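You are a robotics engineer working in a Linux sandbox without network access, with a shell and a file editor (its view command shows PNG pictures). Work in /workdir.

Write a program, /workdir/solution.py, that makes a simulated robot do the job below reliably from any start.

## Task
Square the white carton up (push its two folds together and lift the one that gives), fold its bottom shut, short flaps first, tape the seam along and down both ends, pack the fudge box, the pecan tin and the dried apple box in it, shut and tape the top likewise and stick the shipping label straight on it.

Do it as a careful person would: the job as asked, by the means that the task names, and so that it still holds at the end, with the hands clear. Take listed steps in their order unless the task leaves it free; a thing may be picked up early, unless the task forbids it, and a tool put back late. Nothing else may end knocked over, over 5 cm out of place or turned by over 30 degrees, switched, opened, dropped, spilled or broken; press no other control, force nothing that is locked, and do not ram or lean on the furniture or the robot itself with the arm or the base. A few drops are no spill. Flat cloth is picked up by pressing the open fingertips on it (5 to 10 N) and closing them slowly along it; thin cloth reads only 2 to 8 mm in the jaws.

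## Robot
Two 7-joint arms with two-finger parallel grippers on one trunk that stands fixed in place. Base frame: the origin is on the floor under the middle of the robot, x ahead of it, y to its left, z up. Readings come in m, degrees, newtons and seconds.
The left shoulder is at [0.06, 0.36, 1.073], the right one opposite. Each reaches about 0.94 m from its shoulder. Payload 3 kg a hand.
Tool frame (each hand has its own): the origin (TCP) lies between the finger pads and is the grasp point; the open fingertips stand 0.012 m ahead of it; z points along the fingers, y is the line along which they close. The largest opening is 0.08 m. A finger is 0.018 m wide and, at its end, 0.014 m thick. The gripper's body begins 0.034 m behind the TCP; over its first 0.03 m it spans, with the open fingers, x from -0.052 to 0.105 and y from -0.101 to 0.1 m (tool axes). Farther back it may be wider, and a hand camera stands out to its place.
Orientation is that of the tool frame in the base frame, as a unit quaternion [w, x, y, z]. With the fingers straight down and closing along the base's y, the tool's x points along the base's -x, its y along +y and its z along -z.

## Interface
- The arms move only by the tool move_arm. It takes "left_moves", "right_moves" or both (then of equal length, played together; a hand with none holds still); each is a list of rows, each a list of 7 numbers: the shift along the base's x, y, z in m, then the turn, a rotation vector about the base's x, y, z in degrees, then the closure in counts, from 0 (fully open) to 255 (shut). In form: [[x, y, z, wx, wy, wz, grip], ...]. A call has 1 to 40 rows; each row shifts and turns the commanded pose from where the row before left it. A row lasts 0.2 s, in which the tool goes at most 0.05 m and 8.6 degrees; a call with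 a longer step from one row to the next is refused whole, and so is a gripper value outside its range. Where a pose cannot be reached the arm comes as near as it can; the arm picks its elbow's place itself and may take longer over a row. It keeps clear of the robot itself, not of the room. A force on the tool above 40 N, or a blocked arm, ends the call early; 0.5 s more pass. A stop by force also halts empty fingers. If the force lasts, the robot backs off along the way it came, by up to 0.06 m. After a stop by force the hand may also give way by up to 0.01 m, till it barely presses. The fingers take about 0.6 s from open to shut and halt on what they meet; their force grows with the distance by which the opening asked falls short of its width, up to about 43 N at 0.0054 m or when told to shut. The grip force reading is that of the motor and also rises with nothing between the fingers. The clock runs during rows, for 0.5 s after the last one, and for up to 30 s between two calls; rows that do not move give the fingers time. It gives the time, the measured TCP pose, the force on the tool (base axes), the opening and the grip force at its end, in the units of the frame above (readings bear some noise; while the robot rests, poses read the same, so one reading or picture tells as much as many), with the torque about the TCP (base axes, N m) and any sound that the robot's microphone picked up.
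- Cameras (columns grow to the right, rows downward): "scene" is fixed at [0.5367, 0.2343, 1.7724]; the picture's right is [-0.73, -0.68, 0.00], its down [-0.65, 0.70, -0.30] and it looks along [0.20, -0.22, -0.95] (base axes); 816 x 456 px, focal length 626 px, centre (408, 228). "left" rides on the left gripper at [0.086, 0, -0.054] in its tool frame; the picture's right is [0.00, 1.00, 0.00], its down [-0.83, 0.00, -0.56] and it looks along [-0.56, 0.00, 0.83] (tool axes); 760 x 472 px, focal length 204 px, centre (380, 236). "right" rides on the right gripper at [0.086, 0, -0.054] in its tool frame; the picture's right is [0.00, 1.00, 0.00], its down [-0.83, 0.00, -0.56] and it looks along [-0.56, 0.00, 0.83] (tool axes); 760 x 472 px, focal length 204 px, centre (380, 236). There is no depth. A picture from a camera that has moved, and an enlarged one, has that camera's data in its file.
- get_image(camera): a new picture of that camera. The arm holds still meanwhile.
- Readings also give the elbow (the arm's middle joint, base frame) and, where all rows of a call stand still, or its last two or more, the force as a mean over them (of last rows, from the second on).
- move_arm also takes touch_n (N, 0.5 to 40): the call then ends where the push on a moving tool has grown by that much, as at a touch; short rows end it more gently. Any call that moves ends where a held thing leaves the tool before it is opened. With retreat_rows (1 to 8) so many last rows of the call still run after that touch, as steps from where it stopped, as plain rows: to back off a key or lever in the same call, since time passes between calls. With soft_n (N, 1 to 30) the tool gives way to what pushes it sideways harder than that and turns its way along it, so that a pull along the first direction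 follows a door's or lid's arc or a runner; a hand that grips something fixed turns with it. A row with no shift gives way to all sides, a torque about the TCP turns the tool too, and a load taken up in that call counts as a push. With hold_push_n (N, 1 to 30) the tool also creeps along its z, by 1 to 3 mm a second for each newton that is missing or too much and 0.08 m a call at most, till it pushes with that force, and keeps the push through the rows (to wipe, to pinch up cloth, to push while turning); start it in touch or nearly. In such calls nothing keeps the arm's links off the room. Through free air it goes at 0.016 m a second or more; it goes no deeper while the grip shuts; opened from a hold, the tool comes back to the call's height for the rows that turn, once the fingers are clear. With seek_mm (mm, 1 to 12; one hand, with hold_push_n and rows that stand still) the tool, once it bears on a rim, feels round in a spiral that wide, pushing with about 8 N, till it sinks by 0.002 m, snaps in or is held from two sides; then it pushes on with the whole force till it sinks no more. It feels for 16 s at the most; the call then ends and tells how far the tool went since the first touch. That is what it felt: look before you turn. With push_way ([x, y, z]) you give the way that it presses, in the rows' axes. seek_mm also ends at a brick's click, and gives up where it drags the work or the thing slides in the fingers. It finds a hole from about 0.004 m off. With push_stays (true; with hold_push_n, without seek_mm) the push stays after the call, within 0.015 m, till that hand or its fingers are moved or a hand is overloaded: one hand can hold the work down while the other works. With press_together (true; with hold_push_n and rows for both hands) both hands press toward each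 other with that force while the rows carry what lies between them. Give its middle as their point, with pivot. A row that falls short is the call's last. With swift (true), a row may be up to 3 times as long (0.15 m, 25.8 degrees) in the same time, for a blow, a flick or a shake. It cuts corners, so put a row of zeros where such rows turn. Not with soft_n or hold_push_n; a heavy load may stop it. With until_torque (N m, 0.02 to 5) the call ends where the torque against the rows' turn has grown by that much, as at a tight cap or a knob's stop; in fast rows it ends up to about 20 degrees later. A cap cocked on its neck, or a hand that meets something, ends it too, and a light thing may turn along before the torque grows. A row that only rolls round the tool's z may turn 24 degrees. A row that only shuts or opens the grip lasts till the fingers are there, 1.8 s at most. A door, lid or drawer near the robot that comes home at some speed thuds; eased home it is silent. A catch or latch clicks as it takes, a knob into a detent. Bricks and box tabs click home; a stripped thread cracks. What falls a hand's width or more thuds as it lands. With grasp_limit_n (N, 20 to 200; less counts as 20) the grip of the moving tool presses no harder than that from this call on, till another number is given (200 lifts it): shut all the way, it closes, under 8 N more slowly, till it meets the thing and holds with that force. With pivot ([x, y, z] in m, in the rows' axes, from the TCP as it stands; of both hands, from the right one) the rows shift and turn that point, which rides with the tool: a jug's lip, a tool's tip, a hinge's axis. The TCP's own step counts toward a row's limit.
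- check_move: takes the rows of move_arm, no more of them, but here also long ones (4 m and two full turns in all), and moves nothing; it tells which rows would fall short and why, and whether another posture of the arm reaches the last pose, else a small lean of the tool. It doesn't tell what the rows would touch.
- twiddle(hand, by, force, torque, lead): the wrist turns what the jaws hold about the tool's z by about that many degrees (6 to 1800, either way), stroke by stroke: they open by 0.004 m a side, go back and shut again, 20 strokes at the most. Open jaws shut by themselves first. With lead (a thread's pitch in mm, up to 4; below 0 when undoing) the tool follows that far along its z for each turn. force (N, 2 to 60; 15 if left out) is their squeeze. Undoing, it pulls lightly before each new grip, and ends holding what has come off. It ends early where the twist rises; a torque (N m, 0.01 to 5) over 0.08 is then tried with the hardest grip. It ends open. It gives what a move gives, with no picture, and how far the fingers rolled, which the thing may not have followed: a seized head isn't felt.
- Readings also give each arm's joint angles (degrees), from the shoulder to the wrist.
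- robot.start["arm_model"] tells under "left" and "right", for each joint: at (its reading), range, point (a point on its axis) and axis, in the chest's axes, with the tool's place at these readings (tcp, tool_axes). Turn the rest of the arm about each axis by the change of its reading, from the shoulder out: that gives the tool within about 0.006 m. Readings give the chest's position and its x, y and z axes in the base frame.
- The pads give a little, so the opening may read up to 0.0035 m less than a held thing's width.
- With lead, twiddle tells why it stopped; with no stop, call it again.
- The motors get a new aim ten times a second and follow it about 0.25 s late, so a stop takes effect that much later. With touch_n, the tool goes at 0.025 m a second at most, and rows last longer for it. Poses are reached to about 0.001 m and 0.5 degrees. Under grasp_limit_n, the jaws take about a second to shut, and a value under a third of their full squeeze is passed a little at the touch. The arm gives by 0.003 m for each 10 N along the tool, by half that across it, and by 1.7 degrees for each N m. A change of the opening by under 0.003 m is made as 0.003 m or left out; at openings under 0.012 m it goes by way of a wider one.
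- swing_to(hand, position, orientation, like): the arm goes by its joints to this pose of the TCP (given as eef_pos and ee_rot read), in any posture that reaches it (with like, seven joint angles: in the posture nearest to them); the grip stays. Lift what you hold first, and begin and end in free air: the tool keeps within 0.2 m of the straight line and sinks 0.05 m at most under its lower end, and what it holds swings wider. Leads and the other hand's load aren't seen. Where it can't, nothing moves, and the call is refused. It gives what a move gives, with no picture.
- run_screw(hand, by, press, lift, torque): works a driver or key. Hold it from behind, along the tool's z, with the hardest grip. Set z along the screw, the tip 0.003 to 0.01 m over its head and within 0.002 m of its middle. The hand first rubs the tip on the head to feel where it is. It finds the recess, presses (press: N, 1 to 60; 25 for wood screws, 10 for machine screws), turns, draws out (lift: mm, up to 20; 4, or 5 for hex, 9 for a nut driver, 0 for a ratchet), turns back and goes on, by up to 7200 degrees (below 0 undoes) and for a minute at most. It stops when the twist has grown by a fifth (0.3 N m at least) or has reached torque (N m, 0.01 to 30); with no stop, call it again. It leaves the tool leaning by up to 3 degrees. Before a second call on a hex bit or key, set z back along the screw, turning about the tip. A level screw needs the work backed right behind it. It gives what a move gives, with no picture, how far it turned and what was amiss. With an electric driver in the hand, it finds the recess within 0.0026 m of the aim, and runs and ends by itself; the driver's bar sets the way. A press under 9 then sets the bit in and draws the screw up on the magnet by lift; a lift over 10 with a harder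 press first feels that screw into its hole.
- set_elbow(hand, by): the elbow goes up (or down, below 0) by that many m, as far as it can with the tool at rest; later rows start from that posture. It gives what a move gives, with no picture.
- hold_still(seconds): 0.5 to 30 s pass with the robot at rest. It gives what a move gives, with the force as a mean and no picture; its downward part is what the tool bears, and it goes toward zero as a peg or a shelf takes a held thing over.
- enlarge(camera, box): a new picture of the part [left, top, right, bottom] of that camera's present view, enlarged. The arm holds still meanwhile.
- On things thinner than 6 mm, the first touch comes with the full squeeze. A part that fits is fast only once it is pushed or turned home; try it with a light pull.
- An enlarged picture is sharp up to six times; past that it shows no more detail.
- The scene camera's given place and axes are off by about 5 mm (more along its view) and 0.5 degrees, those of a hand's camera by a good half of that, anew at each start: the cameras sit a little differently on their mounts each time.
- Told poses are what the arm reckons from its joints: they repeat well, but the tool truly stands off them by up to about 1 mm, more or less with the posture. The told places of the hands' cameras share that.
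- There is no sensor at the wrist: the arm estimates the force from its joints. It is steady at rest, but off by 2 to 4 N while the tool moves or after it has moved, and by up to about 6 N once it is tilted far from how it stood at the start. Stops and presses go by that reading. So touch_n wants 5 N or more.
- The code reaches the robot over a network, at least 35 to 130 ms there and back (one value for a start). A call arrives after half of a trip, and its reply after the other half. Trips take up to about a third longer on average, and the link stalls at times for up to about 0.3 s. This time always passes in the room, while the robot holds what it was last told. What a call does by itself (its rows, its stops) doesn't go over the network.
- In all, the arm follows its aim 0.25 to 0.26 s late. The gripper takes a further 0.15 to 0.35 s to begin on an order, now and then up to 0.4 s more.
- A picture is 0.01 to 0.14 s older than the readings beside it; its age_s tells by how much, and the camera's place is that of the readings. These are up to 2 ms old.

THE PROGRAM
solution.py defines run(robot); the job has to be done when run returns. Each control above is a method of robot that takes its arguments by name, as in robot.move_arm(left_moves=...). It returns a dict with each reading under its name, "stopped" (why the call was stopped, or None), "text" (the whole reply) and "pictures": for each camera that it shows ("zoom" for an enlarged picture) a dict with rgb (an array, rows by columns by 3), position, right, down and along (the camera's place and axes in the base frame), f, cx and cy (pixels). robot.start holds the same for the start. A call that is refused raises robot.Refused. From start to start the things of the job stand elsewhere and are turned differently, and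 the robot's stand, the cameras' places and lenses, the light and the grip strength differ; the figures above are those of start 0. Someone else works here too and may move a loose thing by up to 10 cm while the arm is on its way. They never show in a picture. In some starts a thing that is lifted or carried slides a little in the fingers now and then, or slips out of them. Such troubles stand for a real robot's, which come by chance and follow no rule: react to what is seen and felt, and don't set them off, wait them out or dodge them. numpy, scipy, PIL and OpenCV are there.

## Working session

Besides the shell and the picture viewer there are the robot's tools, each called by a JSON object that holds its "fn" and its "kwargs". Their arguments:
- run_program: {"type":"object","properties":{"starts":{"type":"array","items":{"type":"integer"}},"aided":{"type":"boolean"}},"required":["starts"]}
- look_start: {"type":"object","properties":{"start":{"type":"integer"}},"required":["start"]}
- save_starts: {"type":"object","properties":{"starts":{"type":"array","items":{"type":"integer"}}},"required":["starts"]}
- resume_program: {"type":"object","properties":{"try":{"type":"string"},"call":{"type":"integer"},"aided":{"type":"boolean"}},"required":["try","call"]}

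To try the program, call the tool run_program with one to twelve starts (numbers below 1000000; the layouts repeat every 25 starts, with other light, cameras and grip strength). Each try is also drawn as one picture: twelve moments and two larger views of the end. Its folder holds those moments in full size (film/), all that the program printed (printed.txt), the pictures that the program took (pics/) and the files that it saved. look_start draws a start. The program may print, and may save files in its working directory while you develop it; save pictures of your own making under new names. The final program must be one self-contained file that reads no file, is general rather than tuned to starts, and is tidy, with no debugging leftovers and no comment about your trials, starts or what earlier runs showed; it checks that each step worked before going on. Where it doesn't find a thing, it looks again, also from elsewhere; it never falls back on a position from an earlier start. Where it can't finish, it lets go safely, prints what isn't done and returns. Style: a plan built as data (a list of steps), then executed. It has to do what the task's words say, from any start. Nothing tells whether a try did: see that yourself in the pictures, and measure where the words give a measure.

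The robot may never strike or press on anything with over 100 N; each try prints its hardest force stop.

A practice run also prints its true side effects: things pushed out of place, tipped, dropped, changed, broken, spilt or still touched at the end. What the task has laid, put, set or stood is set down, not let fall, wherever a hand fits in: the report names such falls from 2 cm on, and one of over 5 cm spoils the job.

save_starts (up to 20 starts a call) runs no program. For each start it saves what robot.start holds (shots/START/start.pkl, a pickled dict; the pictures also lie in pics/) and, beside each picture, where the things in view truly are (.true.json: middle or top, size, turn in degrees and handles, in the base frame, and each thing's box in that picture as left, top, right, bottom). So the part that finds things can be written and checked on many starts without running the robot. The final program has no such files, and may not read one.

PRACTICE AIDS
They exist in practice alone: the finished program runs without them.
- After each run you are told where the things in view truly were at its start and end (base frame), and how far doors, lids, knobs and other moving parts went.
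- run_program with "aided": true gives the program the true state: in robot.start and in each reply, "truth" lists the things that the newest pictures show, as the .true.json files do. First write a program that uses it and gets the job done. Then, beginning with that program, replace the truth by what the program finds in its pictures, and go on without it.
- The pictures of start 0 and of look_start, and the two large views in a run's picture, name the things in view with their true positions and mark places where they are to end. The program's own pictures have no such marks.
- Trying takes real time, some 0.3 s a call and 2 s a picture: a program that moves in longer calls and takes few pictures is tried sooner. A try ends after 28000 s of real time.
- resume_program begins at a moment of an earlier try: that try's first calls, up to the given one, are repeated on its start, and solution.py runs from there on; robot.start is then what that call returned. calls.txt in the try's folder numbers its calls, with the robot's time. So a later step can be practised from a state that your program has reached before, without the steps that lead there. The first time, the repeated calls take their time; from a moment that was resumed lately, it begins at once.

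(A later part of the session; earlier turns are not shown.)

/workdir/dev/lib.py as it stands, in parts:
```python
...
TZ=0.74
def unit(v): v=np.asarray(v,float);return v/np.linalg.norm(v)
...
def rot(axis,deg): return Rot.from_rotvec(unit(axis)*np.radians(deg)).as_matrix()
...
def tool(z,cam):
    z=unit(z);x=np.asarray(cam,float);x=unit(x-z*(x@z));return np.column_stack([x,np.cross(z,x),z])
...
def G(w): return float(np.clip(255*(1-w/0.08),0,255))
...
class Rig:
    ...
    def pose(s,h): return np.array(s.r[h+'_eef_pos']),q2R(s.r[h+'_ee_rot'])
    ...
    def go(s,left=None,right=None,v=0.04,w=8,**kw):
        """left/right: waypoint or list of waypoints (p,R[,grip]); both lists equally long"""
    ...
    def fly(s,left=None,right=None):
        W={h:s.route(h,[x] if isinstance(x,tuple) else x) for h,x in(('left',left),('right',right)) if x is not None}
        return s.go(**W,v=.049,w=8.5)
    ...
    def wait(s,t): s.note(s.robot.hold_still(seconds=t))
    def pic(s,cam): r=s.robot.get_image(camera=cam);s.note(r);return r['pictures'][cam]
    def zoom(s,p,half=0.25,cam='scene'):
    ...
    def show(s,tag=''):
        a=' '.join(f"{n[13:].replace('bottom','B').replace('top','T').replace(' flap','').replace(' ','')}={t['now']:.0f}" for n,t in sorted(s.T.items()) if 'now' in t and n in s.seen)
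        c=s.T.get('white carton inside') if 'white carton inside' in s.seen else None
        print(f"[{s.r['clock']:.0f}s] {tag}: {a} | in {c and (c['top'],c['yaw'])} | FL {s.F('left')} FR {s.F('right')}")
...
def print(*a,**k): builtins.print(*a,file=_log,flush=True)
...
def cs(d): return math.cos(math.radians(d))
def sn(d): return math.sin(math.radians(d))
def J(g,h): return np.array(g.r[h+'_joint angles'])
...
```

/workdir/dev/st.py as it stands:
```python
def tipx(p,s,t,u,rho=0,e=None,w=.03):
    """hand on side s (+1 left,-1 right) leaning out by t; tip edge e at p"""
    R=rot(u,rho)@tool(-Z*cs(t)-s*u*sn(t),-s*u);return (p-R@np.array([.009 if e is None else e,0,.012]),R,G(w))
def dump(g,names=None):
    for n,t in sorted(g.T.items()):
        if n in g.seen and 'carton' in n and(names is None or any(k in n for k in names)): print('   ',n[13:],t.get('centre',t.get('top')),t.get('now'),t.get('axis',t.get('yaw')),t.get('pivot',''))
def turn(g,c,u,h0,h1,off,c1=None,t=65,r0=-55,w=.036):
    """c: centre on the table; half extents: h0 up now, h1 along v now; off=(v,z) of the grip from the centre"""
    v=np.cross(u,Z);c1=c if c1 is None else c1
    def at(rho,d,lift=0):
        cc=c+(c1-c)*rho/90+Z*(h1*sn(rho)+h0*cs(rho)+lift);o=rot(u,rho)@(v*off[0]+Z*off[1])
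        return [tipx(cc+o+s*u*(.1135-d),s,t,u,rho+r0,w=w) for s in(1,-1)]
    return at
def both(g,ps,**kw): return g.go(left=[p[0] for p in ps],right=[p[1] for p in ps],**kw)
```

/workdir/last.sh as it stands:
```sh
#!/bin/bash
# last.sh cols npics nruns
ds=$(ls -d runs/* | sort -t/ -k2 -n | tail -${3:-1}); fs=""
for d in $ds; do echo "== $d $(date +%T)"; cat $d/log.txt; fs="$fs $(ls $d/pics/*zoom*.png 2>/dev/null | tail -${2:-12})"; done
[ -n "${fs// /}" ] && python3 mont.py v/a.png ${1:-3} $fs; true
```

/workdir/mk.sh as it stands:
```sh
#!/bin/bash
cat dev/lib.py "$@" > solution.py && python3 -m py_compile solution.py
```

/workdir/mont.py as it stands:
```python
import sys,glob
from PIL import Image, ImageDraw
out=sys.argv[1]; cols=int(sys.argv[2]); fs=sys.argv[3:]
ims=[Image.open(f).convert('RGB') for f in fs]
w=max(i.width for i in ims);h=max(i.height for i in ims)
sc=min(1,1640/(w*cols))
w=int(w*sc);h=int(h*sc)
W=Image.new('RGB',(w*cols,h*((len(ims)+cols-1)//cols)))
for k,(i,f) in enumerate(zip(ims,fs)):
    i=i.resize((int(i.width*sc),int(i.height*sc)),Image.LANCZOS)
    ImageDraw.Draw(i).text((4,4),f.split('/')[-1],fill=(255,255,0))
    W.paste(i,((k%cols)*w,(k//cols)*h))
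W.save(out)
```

```bash
cd /workdir && cat > dev/e1.py <<'EOF'
def main(robot):
    g=Rig(robot,(0,G(.03)));u=rot(Z,.7)@Y;v=np.cross(u,Z);C=np.array([.690,.1725,TZ])
    P=lambda a,b,c:C+a*u+b*v+c*Z
    C1=P(-.06,-.01,0)
    at=turn(g,P(-.006,0,0),u,.0785,.1255,(-.02,.042),C1,t=84,r0=-90,w=.036)
    g.go(left=[tipx(P(.16,-.1,.14),1,65,u),tipx(P(.15,-.04,.15),1,80,u,-50),at(0,-.03)[0]],right=[tipx(P(-.16,0,.18),-1,50,u),tipx(P(-.15,0,.16),-1,84,u),at(0,-.03)[1]],v=.02,w=6)
    both(g,[at(0,-.002)],v=.01)
    def sh(t):
        g.show(t);b=g.T['white carton back wall'];print('     ',b['centre'],b['axis'],'eL',((g.pose('left')[0]-g.cmd['left'][0])*1000).round(1),'eR',((g.pose('right')[0]-g.cmd['right'][0])*1000).round(1),J(g,'left').round(),J(g,'right').round())
    d=.007
    both(g,[at(0,d)],v=.002);sh('squeezed')
    both(g,[at(0,d,.012)],v=.002);sh('lift12')
    last=0
    for a in(10,20,45,70,90):
        both(g,[at(r,d,.012) for r in range(last,a+1,5)],v=.012,w=5);sh(f'rho {a}');last=a
    g.zoom(P(0,0,.1),.3)
    both(g,[at(90,d,0)],v=.002);sh('down')
    both(g,[at(90,-.003,0)],v=.002);both(g,[at(90,-.03,0)],v=.01);g.pic('scene');g.show('released');dump(g);print(C1)
EOF
./mk.sh dev/st.py dev/e1.py
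```

```text
(no output)
```

{"fn": "resume_program", "kwargs": {"try": "025_start37", "call": 29, "aided": true}}

```text
start 37: the program ran to its end; ended at 74 s after 15 calls; force stops 0; side effects: none; picture: runs/028_start37/film.png
truly, at the start (base frame, m): fudge box middle [0.677, -0.237, 0.758], turned 3.0 degrees; white carton inside top [0.643, 0.178, 0.818], turned -89.0 degrees; pecan tin middle [0.507, -0.434, 0.771], turned -43.0 degrees; dried apple box middle [0.642, -0.367, 0.76], turned -29.0 degrees; shipping label middle [0.803, -0.216, 0.815], turned -115.0 degrees; white carton left bottom flap middle [0.602, 0.213, 0.748], turned to 0.0 degrees (shut 90.0, open 0.0); white carton left wall middle [0.687, 0.214, 0.748], turned to 2.0 degrees (shut 90.0, open 0.0); white carton front bottom flap middle [0.599, 0.177, 0.742], turned to 0.0 degrees (shut 90.0, open 0.0); white carton left top flap middle [0.772, 0.216, 0.748], turned to 0.0 degrees (shut 90.0, open 0.0); white carton front top flap middle [0.776, 0.18, 0.742], turned to 0.0 degrees (shut 90.0, open 0.0); white carton back bottom flap middle [0.601, 0.027, 0.751], turned to 0.0 degrees (shut 90.0, open 0.0); white carton back wall middle [0.69, 0.029, 0.751], turned to 178.0 degrees (shut 90.0, open 0.0); white carton back top flap middle [0.779, 0.031, 0.751], turned to 0.0 degrees (shut 90.0, open 0.0)
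truly, at the end (base frame, m): white carton middle [0.606, 0.125, 0.866], turned -89.0 degrees; fudge box middle [0.677, -0.237, 0.758], turned 3.0 degrees; white carton inside top [0.682, 0.126, 0.911], turned -89.0 degrees; pecan tin middle [0.507, -0.434, 0.771], turned -43.0 degrees; dried apple box middle [0.642, -0.367, 0.76], turned -29.0 degrees; shipping label middle [0.803, -0.216, 0.815], turned -115.0 degrees; white carton left wall middle [0.68, 0.228, 0.866], turned to 82.2 degrees (shut 90.0, open 0.0); white carton right wall middle [0.685, 0.005, 0.866], turned to 82.2 degrees (shut 90.0, open 0.0); white carton right bottom flap middle [0.684, 0.005, 0.951], turned to 0.0 degrees (shut 90.0, open 0.0); white carton left bottom flap middle [0.677, 0.205, 0.944], turned to 37.4 degrees (shut 90.0, open 0.0); white carton left top flap middle [0.68, 0.228, 0.782], turned to 0.0 degrees (shut 90.0, open 0.0); white carton right top flap middle [0.684, 0.005, 0.782], turned to -0.0 degrees (shut 90.0, open 0.0); white carton back wall middle [0.758, 0.108, 0.866], turned to 97.8 degrees (shut 90.0, open 0.0); white carton back bottom flap middle [0.758, 0.108, 0.955], turned to 0.0 degrees (shut 90.0, open 0.0); white carton back top flap middle [0.758, 0.108, 0.778], turned to 0.2 degrees (shut 90.0, open 0.0); white carton front bottom flap middle [0.604, 0.125, 0.955], turned to -2.9 degrees (shut 90.0, open 0.0)
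truly, parts that move: white carton left bottom flap turns from 90 (shut) to 0 (open) degrees: 0 at the start, 0 to 37.5 on the way, 37.4 at the end; white carton left wall turns from 90 (shut) to 0 (open) degrees: 2 at the start, 2 to 90.3 on the way, 82.2 at the end; white carton front bottom flap turns from 90 (shut) to 0 (open) degrees: 0 at the start, -3.3 to 0 on the way, -2.9 at the end; white carton left top flap turns from 90 (shut) to 0 (open) degrees: 0 at the start, 0 to 0 on the way, 0 at the end; white carton front top flap turns from 90 (shut) to 0 (open) degrees: 0 at the start, 0 to 0.3 on the way, 0.3 at the end; white carton back bottom flap turns from 90 (shut) to 0 (open) degrees: 0 at the start, 0 to 0 on the way, 0 at the end; white carton back wall turns from 90 (shut) to 0 (open) degrees: 178 at the start, 89.7 to 178 on the way, 97.8 at the end; white carton back top flap turns from 90 (shut) to 0 (open) degrees: 0 at the start, 0 to 0.7 on the way, 0.2 at the end
```

```bash
cd /workdir && ./last.sh 2 4 1
```

```text
== runs/028_start37 15:09:06
[59s] squeezed: backB=0 backT=0 backwall=90 frontB=-1 frontT=0 leftB=37 leftT=0 leftwall=90 rightB=0 rightT=-0 rightwall=90 | in None | FL [ 2.6 11.7 -0.2] FR [  0.3 -13.9  -0.9]
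      [0.693, 0.167, 0.896] [-1.0, -0.01, 0.01] eL [ 1.4  7.5 -0.5] eR [ 1.6 -7.2  0. ] [-54.  64.  48. 102.  50.  65. -49.] [-29.  85.  68.  94.  50.  30. -50.]
[61s] lift12: backB=0 backT=0 backwall=90 frontB=-1 frontT=0 leftB=37 leftT=0 leftwall=90 rightB=0 rightT=-0 rightwall=90 | in None | FL [ 2.6 10.5 -0.1] FR [  0.3 -12.   -3.6]
      [0.693, 0.167, 0.908] [-1.0, -0.02, 0.01] eL [ 1.4  7.6 -0.3] eR [ 2.8 -7.3 -0.5] [-54.  62.  48. 103.  51.  65. -48.] [-29.  84.  68.  95.  50.  30. -49.]
[62s] rho 10: backB=0 backT=0 backwall=90 frontB=-1 frontT=0 leftB=37 leftT=0 leftwall=90 rightB=0 rightT=-0 rightwall=90 | in ([0.648, 0.16, 0.859], -89.0) | FL [ 2.4 10.5 -2.7] FR [  1.9 -13.3  -2.9]
      [0.706, 0.161, 0.927] [-0.98, -0.02, 0.18] eL [ 1.3  7.  -0.7] eR [ 2.8 -7.5 -1.1] [-53.  59.  49. 104.  53.  65. -37.] [-29.  79.  68.  96.  52.  31. -38.]
[64s] rho 20: backB=0 backT=0 backwall=90 frontB=-1 frontT=0 leftB=37 leftT=0 leftwall=90 rightB=0 rightT=-0 rightwall=90 | in ([0.649, 0.153, 0.885], -89.0) | FL [ 1.9 12.3 -1.5] FR [  1.6 -12.1  -3.4]
      [0.718, 0.155, 0.941] [-0.94, -0.02, 0.35] eL [1.4 6.9 0.1] eR [ 2.7 -7.6 -0.7] [-52.  56.  48. 104.  55.  65. -26.] [-29.  75.  66.  96.  54.  32. -26.]
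[66s] rho 45: backB=0 backT=0 backwall=90 frontB=-1 frontT=0 leftB=37 leftT=0 leftwall=90 rightB=0 rightT=-0 rightwall=90 | in ([0.657, 0.139, 0.927], -89.0) | FL [ 1.9 12.8 -1.5] FR [  1.9 -11.8  -3. ]
      [0.744, 0.14, 0.949] [-0.7, -0.02, 0.72] eL [ 1.5  6.9 -0.6] eR [ 2.9 -7.8 -0.8] [-47.  52.  46. 101.  57.  66.   2.] [-27.  68.  62.  94.  56.  38.   3.]
[68s] rho 70: backB=0 backT=0 backwall=90 frontB=-1 frontT=0 leftB=37 leftT=0 leftwall=90 rightB=0 rightT=-0 rightwall=90 | in ([0.671, 0.123, 0.938], -90.0) | FL [ 1.3 10.8  0.7] FR [  1.6 -13.2  -2.2]
      [0.759, 0.125, 0.922] [-0.34, -0.01, 0.94] eL [1.5 6.8 0.2] eR [ 3.  -8.  -0.4] [-41.  54.  42.  96.  56.  68.  27.] [-24.  66.  55.  90.  56.  44.  30.]
[69s] rho 90: backB=0 backT=0 backwall=90 frontB=-1 frontT=0 leftB=37 leftT=0 leftwall=90 rightB=0 rightT=-0 rightwall=90 | in ([0.684, 0.112, 0.921], -90.0) | FL [ 1.  10.5  0.5] FR [  2.2 -13.2  -1.6]
      [0.76, 0.113, 0.875] [0.01, -0.01, 1.0] eL [1.2 6.5 0.1] eR [ 2.  -7.9 -1.2] [-36.  57.  38.  91.  56.  70.  47.] [-21.  67.  50.  86.  56.  49.  49.]
[71s] down: backB=0 backT=1 backwall=90 frontB=-1 leftB=37 leftT=0 leftwall=90 rightB=0 rightT=-0 rightwall=90 | in ([0.684, 0.112, 0.911], -90.0) | FL [ 1.3 11.1  3.3] FR [  2.1 -12.    4.8]
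      [0.761, 0.114, 0.866] [0.0, 0.0, 1.0] eL [1.7 7.3 1.7] eR [ 2.3 -7.   2.5] [-35.  59.  37.  90.  56.  70.  46.] [-21.  68.  50.  85.  56.  50.  48.]
[74s] released: backB=0 backT=0 backwall=98 frontB=-3 leftB=37 leftT=0 leftwall=82 rightB=0 rightT=-0 rightwall=82 | in ([0.682, 0.126, 0.911], -89.0) | FL [ 2.8 -2.9 -0.5] FR [ 0.8 -1.1 -1.9]
     [0.606, 0.125, 0.866] None -89.0 
    back bottom flap [0.758, 0.108, 0.955] 0.0 [0.02, -1.0, 0.0] [0.758, 0.108, 0.917]
    back top flap [0.758, 0.108, 0.778] 0.2 [-0.02, 1.0, 0.0] [0.758, 0.108, 0.816]
    back wall [0.758, 0.108, 0.866] 97.8 [0.0, 0.0, 1.0] [0.759, -0.002, 0.866]
    front bottom flap [0.604, 0.125, 0.955] -2.9 [-0.02, 1.0, 0.0] [0.606, 0.125, 0.917]
    inside [0.682, 0.126, 0.911] None -89.0 
    left bottom flap [0.677, 0.205, 0.944] 37.4 [0.99, -0.11, 0.0] [0.68, 0.228, 0.913]
    left top flap [0.68, 0.228, 0.782] 0.0 [-0.99, 0.11, 0.0] [0.68, 0.228, 0.82]
    left wall [0.68, 0.228, 0.866] 82.2 [0.0, 0.0, 1.0] [0.754, 0.218, 0.866]
    right bottom flap [0.684, 0.005, 0.951] 0.0 [-0.99, 0.11, 0.0] [0.684, 0.005, 0.913]
    right top flap [0.684, 0.005, 0.782] -0.0 [0.99, -0.11, 0.0] [0.684, 0.005, 0.82]
    right wall [0.685, 0.005, 0.866] 82.2 [0.0, 0.0, 1.0] [0.61, 0.015, 0.866]
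[0.6807 0.1124 0.74  ]
```

```bash
cd /workdir
cat >> dev/st.py <<'EOF'
def press(p,n,R,w,f=0):
    """pose in which the finger tips (f=0 both, +-1 one) touch the plane through p with outward normal n"""
    ys=[sg*(w/2+k) for sg in((1,-1) if f==0 else (f,)) for k in(0,.014)]
    c=np.array([[x,y,.0115] for x in(-.009,.009) for y in ys])@R.T;m=c.mean(0)
    return (p-m+n*(m@n-(c@n).min()),R,G(w))
def lean(s,t,u,rho=0): return rot(u,rho)@tool(-Z*cs(t)-s*u*sn(t),-s*u)
EOF
cat > dev/e1.py <<'EOF'
def main(robot):
    g=Rig(robot,(G(.036),G(.036)));u=rot(Z,1)@Y;v=np.cross(u,Z);C=np.array([.6825,.1165,TZ])
    P=lambda a,b,c:C+a*u+b*v+c*Z
    def sf(s,a,r,t,back=0,w=.03):
        d=Z*cs(a)-s*u*sn(a);n=s*u*cs(a)+Z*sn(a)
        return press(P(s*.11,0,.173)+d*r+n*(.0035+back),n,lean(s,t,u),w)
    both(g,[[tipx(P(s*.15,0,.2),s,70,u) for s in(1,-1)],[sf(s,0,.045,65,.012) for s in(1,-1)]],v=.02)
    last=0
    for a,r,t in((30,.04,65),(60,.035,65),(90,.03,65),(105,.03,60),(120,.03,55)):
        both(g,[[sf(s,b,r,t) for s in(1,-1)] for b in range(last+5,a+1,5)],v=.005);g.show(f'fold {a}');last=a;print('    ',g.T['white carton back wall']['centre'],g.T['white carton back wall']['pivot'])
    print(J(g,'left'),J(g,'right'));g.zoom(P(0,0,.17),.25)
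    both(g,[[sf(s,b,.03,60) for s in(1,-1)] for b in(90,60,30)]+[[tipx(P(s*.15,0,.25),s,60,u) for s in(1,-1)]],v=.01);g.wait(1);g.show('free');dump(g,['wall']);g.zoom(P(0,0,.17),.25)
EOF
./mk.sh dev/st.py dev/e1.py; tail -3 runs/028_start37/calls.txt
```

```text
42 72.7 s move_arm
43 73.8 s move_arm
44 73.9 s get_image
```

{"fn": "resume_program", "kwargs": {"try": "028_start37", "call": 43, "aided": true}}

```text
start 37: the program ran to its end; ended at 90 s after 11 calls; force stops 2, the hardest at 44 N; side effects: none; picture: runs/029_start37/film.png
truly, at the start (base frame, m): fudge box middle [0.677, -0.237, 0.758], turned 3.0 degrees; white carton inside top [0.643, 0.178, 0.818], turned -89.0 degrees; pecan tin middle [0.507, -0.434, 0.771], turned -43.0 degrees; dried apple box middle [0.642, -0.367, 0.76], turned -29.0 degrees; shipping label middle [0.803, -0.216, 0.815], turned -115.0 degrees; white carton left bottom flap middle [0.602, 0.213, 0.748], turned to 0.0 degrees (shut 90.0, open 0.0); white carton left wall middle [0.687, 0.214, 0.748], turned to 2.0 degrees (shut 90.0, open 0.0); white carton front bottom flap middle [0.599, 0.177, 0.742], turned to 0.0 degrees (shut 90.0, open 0.0); white carton left top flap middle [0.772, 0.216, 0.748], turned to 0.0 degrees (shut 90.0, open 0.0); white carton front top flap middle [0.776, 0.18, 0.742], turned to 0.0 degrees (shut 90.0, open 0.0); white carton back bottom flap middle [0.601, 0.027, 0.751], turned to 0.0 degrees (shut 90.0, open 0.0); white carton back wall middle [0.69, 0.029, 0.751], turned to 178.0 degrees (shut 90.0, open 0.0); white carton back top flap middle [0.779, 0.031, 0.751], turned to 0.0 degrees (shut 90.0, open 0.0)
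truly, at the end (base frame, m): white carton middle [0.614, 0.141, 0.866], turned -79.0 degrees; white carton inside top [0.689, 0.155, 0.911], turned -79.0 degrees; pecan tin middle [0.507, -0.434, 0.771], turned -43.0 degrees; dried apple box middle [0.642, -0.367, 0.76], turned -29.0 degrees; shipping label middle [0.803, -0.216, 0.815], turned -115.0 degrees; white carton left bottom flap middle [0.668, 0.221, 0.943], turned to 38.8 degrees (shut 90.0, open 0.0); white carton right bottom flap middle [0.711, 0.032, 0.951], turned to 10.6 degrees (shut 90.0, open 0.0); white carton left wall middle [0.67, 0.245, 0.866], turned to 74.4 degrees (shut 90.0, open 0.0); white carton right wall middle [0.711, 0.025, 0.866], turned to 74.4 degrees (shut 90.0, open 0.0); white carton front bottom flap middle [0.608, 0.14, 0.955], turned to -9.9 degrees (shut 90.0, open 0.0); white carton back bottom flap middle [0.768, 0.13, 0.955], turned to -1.0 degrees (shut 90.0, open 0.0); white carton left top flap middle [0.67, 0.245, 0.782], turned to 0.0 degrees (shut 90.0, open 0.0); white carton back wall middle [0.767, 0.129, 0.866], turned to 105.6 degrees (shut 90.0, open 0.0); white carton right top flap middle [0.711, 0.025, 0.782], turned to -0.0 degrees (shut 90.0, open 0.0); white carton front top flap middle [0.615, 0.141, 0.778], turned to 1.3 degrees (shut 90.0, open 0.0); white carton back top flap middle [0.768, 0.129, 0.778], turned to -0.7 degrees (shut 90.0, open 0.0)
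truly, parts that move: white carton left bottom flap turns from 90 (shut) to 0 (open) degrees: 0 at the start, 0 to 68 on the way, 38.8 at the end; white carton left wall turns from 90 (shut) to 0 (open) degrees: 2 at the start, 2 to 90.3 on the way, 74.4 at the end; white carton front bottom flap turns from 90 (shut) to 0 (open) degrees: 0 at the start, -23.4 to 0 on the way, -9.9 at the end; white carton left top flap turns from 90 (shut) to 0 (open) degrees: 0 at the start, 0 to 0 on the way, 0 at the end; white carton front top flap turns from 90 (shut) to 0 (open) degrees: 0 at the start, -1.3 to 1.3 on the way, 1.3 at the end; white carton back bottom flap turns from 90 (shut) to 0 (open) degrees: 0 at the start, -2.7 to 0 on the way, -1 at the end; white carton back wall turns from 90 (shut) to 0 (open) degrees: 178 at the start, 89.7 to 178 on the way, 105.6 at the end; white carton back top flap turns from 90 (shut) to 0 (open) degrees: 0 at the start, -0.7 to 2.6 on the way, -0.7 at the end
```

```bash
cd /workdir && ./last.sh 2 4 1
```

```text
== runs/029_start37 15:12:50
[78s] fold 30: backB=0 backT=1 backwall=98 frontB=-5 frontT=1 leftB=44 leftT=0 leftwall=82 rightB=10 rightT=-0 rightwall=82 | in ([0.691, 0.141, 0.911], -81.0) | FL [2.3 1.8 3.6] FR [ 1.8 -4.  -2.8]
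     [0.769, 0.132, 0.866] [0.785, 0.023, 0.866]
[80s] fold 60: backB=-2 backT=2 backwall=101 frontB=-13 frontT=-0 leftB=57 leftT=0 leftwall=79 rightB=21 rightT=-0 rightwall=79 | in ([0.696, 0.146, 0.911], -78.0) | FL [ 0.   6.5 15. ] FR [ 0.5 -9.   1.2]
     [0.774, 0.133, 0.866] [0.795, 0.025, 0.866]
[82s] fold 90: backB=-3 backT=3 backwall=101 frontB=-23 frontT=-1 leftB=68 leftT=0 leftwall=79 rightB=26 rightT=-0 rightwall=79 | in ([0.697, 0.146, 0.911], -78.0) | FL [ 3.9  7.1 31.1] FR [  0.5 -15.2  17.7]
     [0.776, 0.133, 0.866] [0.796, 0.025, 0.866]
  STOP: stopped in row 3 (left hand): the force on the tool passed its limit at 43 N (the readings are from after the stop); the commanded pose is now the measured one
[83s] fold 105: backB=-1 backT=2 backwall=98 frontB=-16 frontT=-1 leftB=68 leftT=0 leftwall=82 rightB=23 rightT=-0 rightwall=82 | in ([0.699, 0.146, 0.911], -79.0) | FL [1.3 2.3 5.8] FR [ 0.2 -5.5 -0.2]
     [0.777, 0.138, 0.866] [0.795, 0.03, 0.866]
  STOP: stopped in row 6 (left hand): the force on the tool passed its limit at 44 N (the readings are from after the stop); the commanded pose is now the measured one
[85s] fold 120: backB=-1 backT=0 backwall=98 frontB=-14 frontT=0 leftB=68 leftT=0 leftwall=82 rightB=16 rightT=-0 rightwall=82 | in ([0.698, 0.146, 0.911], -80.0) | FL [1.9 2.4 6.4] FR [ 1.  -3.6 -1.1]
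     [0.776, 0.14, 0.866] [0.792, 0.031, 0.866]
[-31.3  33.2  36.1 108.5  52.8  53.4  57.3] [-11.4  45.9  42.4  96.7  46.3  36.1  69.5]
[90s] free: backB=-1 backT=-1 backwall=106 frontB=-10 frontT=1 leftB=39 leftT=0 leftwall=74 rightB=11 rightT=-0 rightwall=74 | in ([0.689, 0.155, 0.911], -79.0) | FL [ 2.4 -3.3 -0.5] FR [ 0.9  0.3 -2.3]
    back wall [0.767, 0.129, 0.866] 105.6 [0.0, 0.0, 1.0] [0.786, 0.021, 0.866]
    left wall [0.67, 0.245, 0.866] 74.4 [0.0, 0.0, 1.0] [0.745, 0.237, 0.866]
    right wall [0.711, 0.025, 0.866] 74.4 [0.0, 0.0, 1.0] [0.636, 0.033, 0.866]
```

View /workdir/v/a.png

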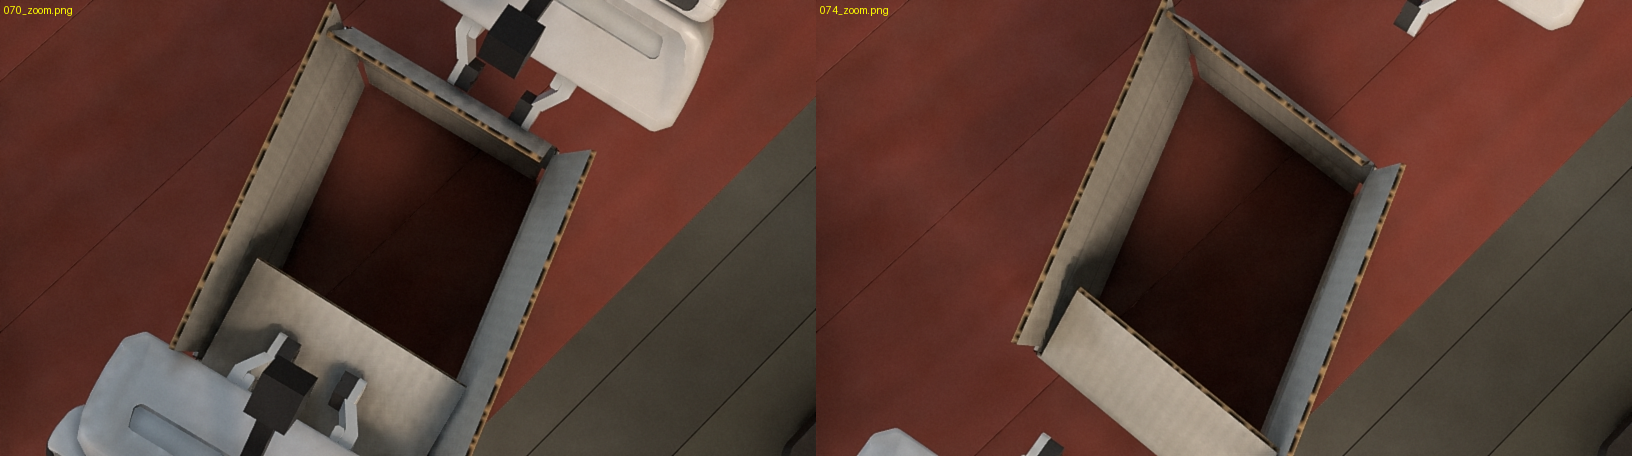

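```bash
cd /workdir
cat > dev/e1.py <<'EOF'
def main(robot):
    g=Rig(robot,(G(.03),G(.03)));u=rot(Z,1)@Y;v=np.cross(u,Z);C=np.array([.643,.177,TZ])+v*.044
    P=lambda a,b,c:C+a*u+b*v+c*Z
    g.go(right=(None,None,G(.06)));g.go(right=(g.cmd['right'][0]-Z*.006,None),v=.002)
    def tip(a,r,yaw,back=0):
        d=-v*cs(a)-u*sn(a);n=u*cs(a)-v*sn(a)
        return press(P(.11,-.0455,.095)+d*r+n*(.0035+back),n,rot(Z,yaw)@lean(1,72,u),0)
    g.go(left=[tipx(P(.14,0,.06),1,60,u),tip(0,.055,15,.03),tip(0,.055,15,.004)],v=.02);g.wait(.5);print(J(g,'left'));g.show('ready')
    last=0
    for a in(30,60,90,105,120,135):
        g.go(left=[tip(b,.055,max(15,(b-30)*.62)) for b in range(last,a+1,5)],v=.006);g.show(f'fold {a}');last=a;print('    ',g.T['white carton back wall']['centre'],g.T['white carton back wall']['axis'],J(g,'left'))
    g.zoom(P(0,0,.07),.3)
    g.go(left=[tip(b,.055,max(15,(b-30)*.62)) for b in range(last,29,-15)]+[tip(30,.055,15,back=.05)],v=.015);g.show('free')
    g.go(right=[tipx(P(-.125,0,.17),-1,20,u),tipx(P(-.17,0,.2),-1,40,u)],v=.01);g.wait(1);g.zoom(P(0,0,.07),.3);g.show('right off');dump(g,['wall'])
EOF
./mk.sh dev/st.py dev/e1.py
```

```text
(no output)
```

{"fn": "resume_program", "kwargs": {"try": "010_start37", "call": 15, "aided": true}}

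```text
start 37: the program ran to its end; ended at 52 s after 16 calls; force stops 0; side effects: none; picture: runs/030_start37/film.png
truly, at the start (base frame, m): fudge box middle [0.677, -0.237, 0.758], turned 3.0 degrees; white carton inside top [0.643, 0.178, 0.818], turned -89.0 degrees; pecan tin middle [0.507, -0.434, 0.771], turned -43.0 degrees; dried apple box middle [0.642, -0.367, 0.76], turned -29.0 degrees; shipping label middle [0.803, -0.216, 0.815], turned -115.0 degrees; white carton left bottom flap middle [0.602, 0.213, 0.748], turned to 0.0 degrees (shut 90.0, open 0.0); white carton left wall middle [0.687, 0.214, 0.748], turned to 2.0 degrees (shut 90.0, open 0.0); white carton front bottom flap middle [0.599, 0.177, 0.742], turned to 0.0 degrees (shut 90.0, open 0.0); white carton left top flap middle [0.772, 0.216, 0.748], turned to 0.0 degrees (shut 90.0, open 0.0); white carton front top flap middle [0.776, 0.18, 0.742], turned to 0.0 degrees (shut 90.0, open 0.0); white carton back bottom flap middle [0.601, 0.027, 0.751], turned to 0.0 degrees (shut 90.0, open 0.0); white carton back wall middle [0.69, 0.029, 0.751], turned to 178.0 degrees (shut 90.0, open 0.0); white carton back top flap middle [0.779, 0.031, 0.751], turned to 0.0 degrees (shut 90.0, open 0.0)
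truly, at the end (base frame, m): pecan tin middle [0.507, -0.434, 0.771], turned -43.0 degrees; dried apple box middle [0.642, -0.367, 0.76], turned -29.0 degrees; shipping label middle [0.803, -0.216, 0.815], turned -115.0 degrees; white carton left bottom flap middle [0.623, 0.258, 0.817], turned to 58.5 degrees (shut 90.0, open 0.0); white carton left wall middle [0.691, 0.29, 0.819], turned to 86.6 degrees (shut 90.0, open 0.0); white carton right wall middle [0.687, 0.066, 0.819], turned to 86.6 degrees (shut 90.0, open 0.0); white carton back bottom flap middle [0.6, 0.175, 0.897], turned to -0.8 degrees (shut 90.0, open 0.0); white carton right top flap middle [0.772, 0.065, 0.818], turned to -0.0 degrees (shut 90.0, open 0.0); white carton right bottom flap middle [0.602, 0.068, 0.819], turned to 0.0 degrees (shut 90.0, open 0.0); white carton front bottom flap middle [0.6, 0.184, 0.742], turned to -0.7 degrees (shut 90.0, open 0.0); white carton back wall middle [0.689, 0.174, 0.895], turned to 93.4 degrees (shut 90.0, open 0.0); white carton back top flap middle [0.778, 0.172, 0.895], turned to 0.0 degrees (shut 90.0, open 0.0); white carton left top flap middle [0.776, 0.288, 0.819], turned to 0.0 degrees (shut 90.0, open 0.0); white carton front top flap middle [0.777, 0.181, 0.742], turned to 0.3 degrees (shut 90.0, open 0.0); label feeder middle [0.826, -0.227, 0.777], turned -115.0 degrees; blue tape gun middle [0.921, 0.409, 0.769], turned -44.0 degrees
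truly, parts that move: white carton left bottom flap turns from 90 (shut) to 0 (open) degrees: 0 at the start, 0 to 106.4 on the way, 58.5 at the end; white carton left wall turns from 90 (shut) to 0 (open) degrees: 2 at the start, 2 to 89.5 on the way, 86.6 at the end; white carton front bottom flap turns from 90 (shut) to 0 (open) degrees: 0 at the start, -0.7 to 0 on the way, -0.7 at the end; white carton left top flap turns from 90 (shut) to 0 (open) degrees: 0 at the start, 0 to 0 on the way, 0 at the end; white carton front top flap turns from 90 (shut) to 0 (open) degrees: 0 at the start, 0 to 0.3 on the way, 0.3 at the end; white carton back bottom flap turns from 90 (shut) to 0 (open) degrees: 0 at the start, -1.5 to 0 on the way, -0.8 at the end; white carton back wall turns from 90 (shut) to 0 (open) degrees: 178 at the start, 90.5 to 178 on the way, 93.4 at the end; white carton back top flap turns from 90 (shut) to 0 (open) degrees: 0 at the start, 0 to 0 on the way, 0 at the end
```

```bash
cd /workdir && ./last.sh 2 4 1
```

```text
== runs/030_start37 15:16:17
[-48.9  37.   36.7 128.1  71.3  54.7  26.6]
[33s] ready: backB=0 backT=0 backwall=91 frontB=0 frontT=0 leftB=0 leftT=0 leftwall=89 rightB=0 rightT=-0 rightwall=89 | in None | FL [ 3.1 -0.6  0.1] FR [-0.8 -1.5 16.5]
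[36s] fold 30: backB=0 backT=0 backwall=91 frontB=0 frontT=0 leftB=25 leftT=0 leftwall=89 rightB=0 rightT=-0 rightwall=89 | in None | FL [ 0.7  6.5 -0.5] FR [-3.3 -6.2 17.3]
     [0.687, 0.175, 0.895] [-1.0, -0.02, 0.0] [-47.9  38.1  39.7 128.6  74.4  51.1  25.6]
[37s] fold 60: backB=0 backT=0 backwall=91 frontB=0 frontT=0 leftB=57 leftT=0 leftwall=89 rightB=0 rightT=-0 rightwall=89 | in None | FL [0.3 5.  1. ] FR [-1.8 -5.4 17. ]
     [0.687, 0.175, 0.895] [-1.0, -0.02, 0.0] [-46.4  38.9  41.8 128.4  81.3  46.9  23.2]
[39s] fold 90: backB=0 backT=0 backwall=91 frontB=0 frontT=0 leftB=87 leftT=0 leftwall=89 rightB=0 rightT=-0 rightwall=89 | in None | FL [-1.4  3.  -0.3] FR [-2.2 -3.6 17.5]
     [0.688, 0.176, 0.895] [-1.0, -0.02, 0.0] [-45.6  40.   46.2 129.5 112.1  38.5   6.4]
[41s] fold 105: backB=0 backT=0 backwall=91 frontB=0 frontT=0 leftB=99 leftT=0 leftwall=89 rightB=0 rightT=-0 rightwall=89 | in None | FL [-2.5  3.2 -1.3] FR [-2.5 -4.7 17.6]
     [0.689, 0.176, 0.895] [-1.0, -0.01, 0.0] [-44.1  40.6  46.6 128.6 128.2  37.5  -2.9]
[42s] fold 120: backB=-1 backT=0 backwall=93 frontB=0 frontT=0 leftB=106 leftT=0 leftwall=87 rightB=0 rightT=-0 rightwall=87 | in None | FL [-7.3  7.3  1.8] FR [ 2.4 -7.3 15.7]
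     [0.693, 0.173, 0.896] [-1.0, 0.0, 0.0] [-42.2  40.7  45.3 128.3 140.7  39.8  -9. ]
[44s] fold 135: backB=-2 backT=0 backwall=93 frontB=0 frontT=0 leftB=106 leftT=0 leftwall=87 rightB=0 rightT=-0 rightwall=87 | in None | FL [-15.9   7.8   8.6] FR [ 7.7 -6.9 15. ]
     [0.697, 0.172, 0.897] [-1.0, 0.01, 0.0] [-40.6  40.5  44.5 128.1 150.2  41.7 -11.7]
[48s] free: backB=-1 backT=0 backwall=92 leftB=59 leftT=0 leftwall=88 rightB=0 rightT=-0 rightwall=88 | in None | FL [ 1.8 -1.8  0.6] FR [ 5.  -1.5 15.1]
[52s] right off: backB=-1 backT=0 backwall=93 leftB=58 leftT=0 leftwall=87 rightB=0 rightT=-0 rightwall=87 | in None | FL [ 1.6 -1.5  0.2] FR [ 0.7 -0.1 -1. ]
    back wall [0.689, 0.174, 0.895] 93.4 [-1.0, 0.02, 0.01] [0.687, 0.064, 0.894]
    left wall [0.691, 0.29, 0.819] 86.6 [-1.0, 0.02, 0.01] [0.691, 0.284, 0.894]
    right wall [0.687, 0.066, 0.819] 86.6 [-1.0, 0.02, 0.01] [0.687, 0.072, 0.744]
```

```bash
cd /workdir
cat >> dev/st.py <<'EOF'
def box(g):
    l,r=[np.array(g.T[f'white carton {n} wall']['centre']) for n in('left','right')]
    u=l-r;u[2]=0;u=unit(u);u*=np.sign(u[1]);C=(l+r)/2;C[2]=TZ;v=np.cross(u,Z)
    return u,v,lambda a,b,c:C+a*u+b*v+c*Z
def where(g):
    u,v,P=box(g);print('      at',P(0,0,0)[:2],round(math.degrees(math.atan2(-u[0],u[1])),1))
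EOF
cat > dev/e1.py <<'EOF'
def main(robot):
    g=Rig(robot,(0,G(.03)));g.pic('scene');u,v,P=box(g)
    C1=P(-.06,-.01,0)
    at=turn(g,P(-.002,0,0),u,.0785,.1255,(-.02,.042),C1,t=84,r0=-90,w=.036)
    g.go(left=[tipx(P(.16,-.1,.14),1,65,u),tipx(P(.15,-.04,.15),1,80,u,-50),at(0,-.03)[0]],right=[tipx(P(-.16,0,.18),-1,50,u),tipx(P(-.15,0,.16),-1,84,u),at(0,-.03)[1]],v=.03,w=8)
    both(g,[at(0,-.002)],v=.01);d=.007
    both(g,[at(0,d)],v=.003);both(g,[at(0,d,.012)]+[at(r,d,.012) for r in range(5,91,5)],v=.012,w=5)
    both(g,[at(90,d,0.001),at(90,-.003,0.001)],v=.004);both(g,[at(90,-.03,0)],v=.02);g.show('released');where(g)
    u,v,P=box(g)
    def sf(s,a,r,t,back=0,w=.05):
        d=Z*cs(a)-s*u*sn(a);n=s*u*cs(a)+Z*sn(a)
        return press(P(s*.11,0,.173)+d*r+n*(.0035+back),n,lean(s,t,u),w)
    both(g,[[tipx(P(s*.15,0,.2),s,70,u) for s in(1,-1)],[sf(s,0,.045,65,.012) for s in(1,-1)]],v=.03)
    g.go(left=[sf(1,b,.035,65) for b in(30,50,60,70,80,90,100)],v=.006);g.show('left down');where(g)
    last=0
    for a,r,t in((30,.045,65),(60,.04,65),(90,.035,65),(108,.035,62)):
        g.go(right=[sf(-1,b,r,t) for b in np.linspace(last,a,5)[1:]],v=.006);g.show(f'fold {a}');last=a;where(g)
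    g.zoom(P(0,0,.17),.25)
    both(g,[[sf(s,b,.03,60) for s in(1,-1)] for b in(90,60,30)]+[[tipx(P(s*.17,0,.28),s,60,u) for s in(1,-1)]],v=.02);g.show('free');where(g)
    u,v,P=box(g)
    Rd=tool(-Z,-v)
    g.fly(right=[(P(-.1,-.035,.3),Rd,0),(P(0,-.035,.24),Rd,0)],left=tipx(P(.2,.1,.26),1,75,u,w=0))
    g.go(right=(P(0,-.035,.176+.010),Rd,0),v=.006);g.show('held');where(g);g.zoom(P(0,0,.17),.25)
    def lf(k,a,r=.055,back=0):
        d=Z*cs(a)-k*v*sn(a);n=k*v*cs(a)+Z*sn(a)
        return press(P(.095,k*.075,.1765)+d*r+n*(.0035+back),n,rot(u,-k*0)@rot(Z,-k*(90-a)*.25)@lean(1,66,u),0)
    g.go(left=[lf(1,0,back=.02),lf(1,0,back=.003)],v=.02);last=0
    for a in(15,30,60,90,100):
        g.go(left=[lf(1,b) for b in np.linspace(last,a,4)[1:]],v=.006);g.show(f'far {a}');last=a;where(g)
    g.zoom(P(0,0,.17),.25)
    g.go(right=(P(0,-.035,.3),Rd,0),v=.02);g.show('right up')
    g.go(left=[lf(1,b) for b in(70,40,20)],v=.02);g.show('left up');where(g);g.zoom(P(0,0,.17),.25)
EOF
./mk.sh dev/st.py dev/e1.py; tail -3 runs/030_start37/calls.txt
```

```text
29 50.2 s move_arm
30 51.8 s hold_still
31 51.9 s enlarge
```

{"fn": "resume_program", "kwargs": {"try": "030_start37", "call": 30, "aided": true}}

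```text
start 37: the program ran to its end; ended at 101 s after 29 calls; force stops 0; side effects: none; picture: runs/031_start37/film.png
truly, at the start (base frame, m): fudge box middle [0.677, -0.237, 0.758], turned 3.0 degrees; white carton inside top [0.643, 0.178, 0.818], turned -89.0 degrees; pecan tin middle [0.507, -0.434, 0.771], turned -43.0 degrees; dried apple box middle [0.642, -0.367, 0.76], turned -29.0 degrees; shipping label middle [0.803, -0.216, 0.815], turned -115.0 degrees; white carton left bottom flap middle [0.602, 0.213, 0.748], turned to 0.0 degrees (shut 90.0, open 0.0); white carton left wall middle [0.687, 0.214, 0.748], turned to 2.0 degrees (shut 90.0, open 0.0); white carton front bottom flap middle [0.599, 0.177, 0.742], turned to 0.0 degrees (shut 90.0, open 0.0); white carton left top flap middle [0.772, 0.216, 0.748], turned to 0.0 degrees (shut 90.0, open 0.0); white carton front top flap middle [0.776, 0.18, 0.742], turned to 0.0 degrees (shut 90.0, open 0.0); white carton back bottom flap middle [0.601, 0.027, 0.751], turned to 0.0 degrees (shut 90.0, open 0.0); white carton back wall middle [0.69, 0.029, 0.751], turned to 178.0 degrees (shut 90.0, open 0.0); white carton back top flap middle [0.779, 0.031, 0.751], turned to 0.0 degrees (shut 90.0, open 0.0)
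truly, at the end (base frame, m): white carton middle [0.606, 0.107, 0.866], turned -88.0 degrees; fudge box middle [0.677, -0.237, 0.758], turned 3.0 degrees; white carton inside top [0.682, 0.11, 0.911], turned -88.0 degrees; pecan tin middle [0.507, -0.434, 0.771], turned -43.0 degrees; dried apple box middle [0.642, -0.367, 0.76], turned -29.0 degrees; shipping label middle [0.803, -0.216, 0.815], turned -115.0 degrees; white carton front bottom flap middle [0.605, 0.107, 0.955], turned to -1.5 degrees (shut 90.0, open 0.0); white carton left bottom flap middle [0.678, 0.182, 0.928], turned to 67.3 degrees (shut 90.0, open 0.0); white carton back bottom flap middle [0.76, 0.104, 0.955], turned to -1.5 degrees (shut 90.0, open 0.0); white carton left wall middle [0.679, 0.218, 0.866], turned to 86.7 degrees (shut 90.0, open 0.0); white carton right bottom flap middle [0.687, 0.024, 0.937], turned to 51.9 degrees (shut 90.0, open 0.0); white carton back wall middle [0.759, 0.104, 0.866], turned to 93.3 degrees (shut 90.0, open 0.0); white carton left top flap middle [0.679, 0.218, 0.782], turned to 0.0 degrees (shut 90.0, open 0.0); white carton right wall middle [0.687, -0.006, 0.866], turned to 86.7 degrees (shut 90.0, open 0.0); white carton back top flap middle [0.759, 0.104, 0.778], turned to 1.2 degrees (shut 90.0, open 0.0); white carton front top flap middle [0.606, 0.107, 0.778], turned to 0.1 degrees (shut 90.0, open 0.0)
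truly, parts that move: white carton left bottom flap turns from 90 (shut) to 0 (open) degrees: 0 at the start, 0 to 106.4 on the way, 67.3 at the end; white carton left wall turns from 90 (shut) to 0 (open) degrees: 2 at the start, 2 to 89.5 on the way, 86.7 at the end; white carton front bottom flap turns from 90 (shut) to 0 (open) degrees: 0 at the start, -1.5 to 0.4 on the way, -1.5 at the end; white carton left top flap turns from 90 (shut) to 0 (open) degrees: 0 at the start, 0 to 0 on the way, 0 at the end; white carton front top flap turns from 90 (shut) to 0 (open) degrees: 0 at the start, 0 to 0.9 on the way, 0.1 at the end; white carton back bottom flap turns from 90 (shut) to 0 (open) degrees: 0 at the start, -1.5 to 0 on the way, -1.5 at the end; white carton back wall turns from 90 (shut) to 0 (open) degrees: 178 at the start, 90.5 to 178 on the way, 93.3 at the end; white carton back top flap turns from 90 (shut) to 0 (open) degrees: 0 at the start, -0.2 to 1.3 on the way, 1.2 at the end
```

```bash
cd /workdir && ./last.sh 2 4 1
```

```text
== runs/031_start37 15:18:49
[66s] released: backB=-1 backT=-0 backwall=94 leftB=58 leftT=0 leftwall=86 rightB=0 rightT=-0 rightwall=86 | in ([0.679, 0.125, 0.911], -91.0) | FL [ 2.8 -2.1  0.2] FR [ 1.4 -0.5 -2.4]
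      at [0.6795 0.1205] -0.8
[72s] left down: backB=-1 backT=0 backwall=93 leftB=93 leftT=0 leftwall=87 rightB=0 rightT=-0 rightwall=87 | in ([0.679, 0.113, 0.911], -90.0) | FL [ 3.6 -2.9 10.3] FR [ 0.8 -1.  -2.6]
      at [0.679 0.11 ] -0.0
[74s] fold 30: backB=-1 backT=0 backwall=93 leftB=96 leftT=0 leftwall=87 rightB=22 rightT=-0 rightwall=87 | in ([0.682, 0.128, 0.916], -88.0) | FL [3.3 3.9 7.7] FR [ 1.  -9.  -1.1]
      at [0.682  0.1225] 1.5
[76s] fold 60: backB=-1 backT=0 backwall=93 leftB=95 leftT=0 leftwall=87 rightB=42 rightT=-0 rightwall=87 | in ([0.682, 0.132, 0.911], -88.0) | FL [3.3 7.4 4.6] FR [ -1.  -13.1   0.8]
      at [0.6825 0.129 ] 1.8
[77s] fold 90: backB=-1 backT=-0 backwall=93 leftB=95 leftT=0 leftwall=87 rightB=83 rightT=-0 rightwall=87 | in ([0.682, 0.128, 0.911], -88.0) | FL [3.1 2.  5.1] FR [ 1.6 -1.7  4.1]
      at [0.682 0.125] 1.5
[78s] fold 108: backB=-1 backT=-0 backwall=93 leftB=95 leftT=0 leftwall=87 rightB=103 rightT=-0 rightwall=87 | in ([0.681, 0.127, 0.911], -88.0) | FL [3.5 0.6 4.8] FR [1.5 0.5 3.6]
      at [0.682 0.124] 1.5
[81s] free: backB=-1 backT=-0 backwall=93 frontB=-1 frontT=1 leftB=62 leftT=0 leftwall=87 rightB=52 rightT=-0 rightwall=87 | in ([0.682, 0.127, 0.911], -88.0) | FL [ 2.3 -4.   0.6] FR [ 0.5 -0.2 -2. ]
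      at [0.6815 0.123 ] 1.8
[87s] held: backB=-2 backT=1 backwall=93 frontB=-2 frontT=0 leftB=89 leftT=0 leftwall=87 rightB=89 rightT=-0 rightwall=87 | in ([0.683, 0.111, 0.911], -88.0) | FL [ 3.  -1.7  0.1] FR [-1.6 -0.8  3.9]
      at [0.683 0.108] 2.0
[91s] far 15: backB=-2 backT=1 backwall=93 frontB=-2 frontT=-0 leftB=90 leftT=0 leftwall=87 rightB=90 rightT=-0 rightwall=87 | in ([0.683, 0.11, 0.911], -88.0) | FL [ 2.7 -3.8  1. ] FR [-1.9 -1.4  3.9]
      at [0.683 0.107] 2.0
[92s] far 30: backB=-2 backT=1 backwall=93 frontB=-2 frontT=0 leftB=90 leftT=0 leftwall=87 rightB=90 rightT=-0 rightwall=87 | in ([0.683, 0.11, 0.911], -88.0) | FL [ 3.2 -2.3  1.5] FR [-1.7 -1.4  3.6]
      at [0.683 0.107] 2.0
[94s] far 60: backB=-2 backT=1 backwall=93 frontB=-2 frontT=0 leftB=90 leftT=0 leftwall=87 rightB=90 rightT=-0 rightwall=87 | in ([0.683, 0.11, 0.911], -88.0) | FL [ 2.2 -1.2  1.7] FR [-1.8 -0.8  3.2]
      at [0.683 0.107] 2.0
[96s] far 90: backB=-2 backT=1 backwall=93 frontB=-2 frontT=0 leftB=90 leftT=0 leftwall=87 rightB=90 rightT=-0 rightwall=87 | in ([0.683, 0.11, 0.911], -88.0) | FL [ 2.1 -2.   1.9] FR [-1.8 -0.5  3.6]
      at [0.683 0.107] 2.0
[97s] far 100: backB=-2 backT=1 backwall=93 frontB=-2 frontT=0 leftB=90 leftT=0 leftwall=87 rightB=90 rightT=-0 rightwall=87 | in ([0.683, 0.11, 0.911], -88.0) | FL [ 2.3 -2.7  0.9] FR [-1.7 -1.   3.7]
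      at [0.683 0.107] 2.0
[99s] right up: backB=-2 backT=1 backwall=93 frontB=-2 frontT=0 leftB=67 leftT=0 leftwall=87 rightB=52 rightT=-0 rightwall=87 | in ([0.682, 0.11, 0.911], -88.0) | FL [ 2.3 -2.5  1. ] FR [-1.1  0.1 -0.4]
[100s] left up: backB=-2 backT=1 backwall=93 frontB=-2 frontT=0 leftB=67 leftT=0 leftwall=87 rightB=52 rightT=-0 rightwall=87 | in ([0.682, 0.11, 0.911], -88.0) | FL [ 2.1 -2.6  1.8] FR [-1.7 -0.9 -0.8]
      at [0.683 0.106] 2.0
```

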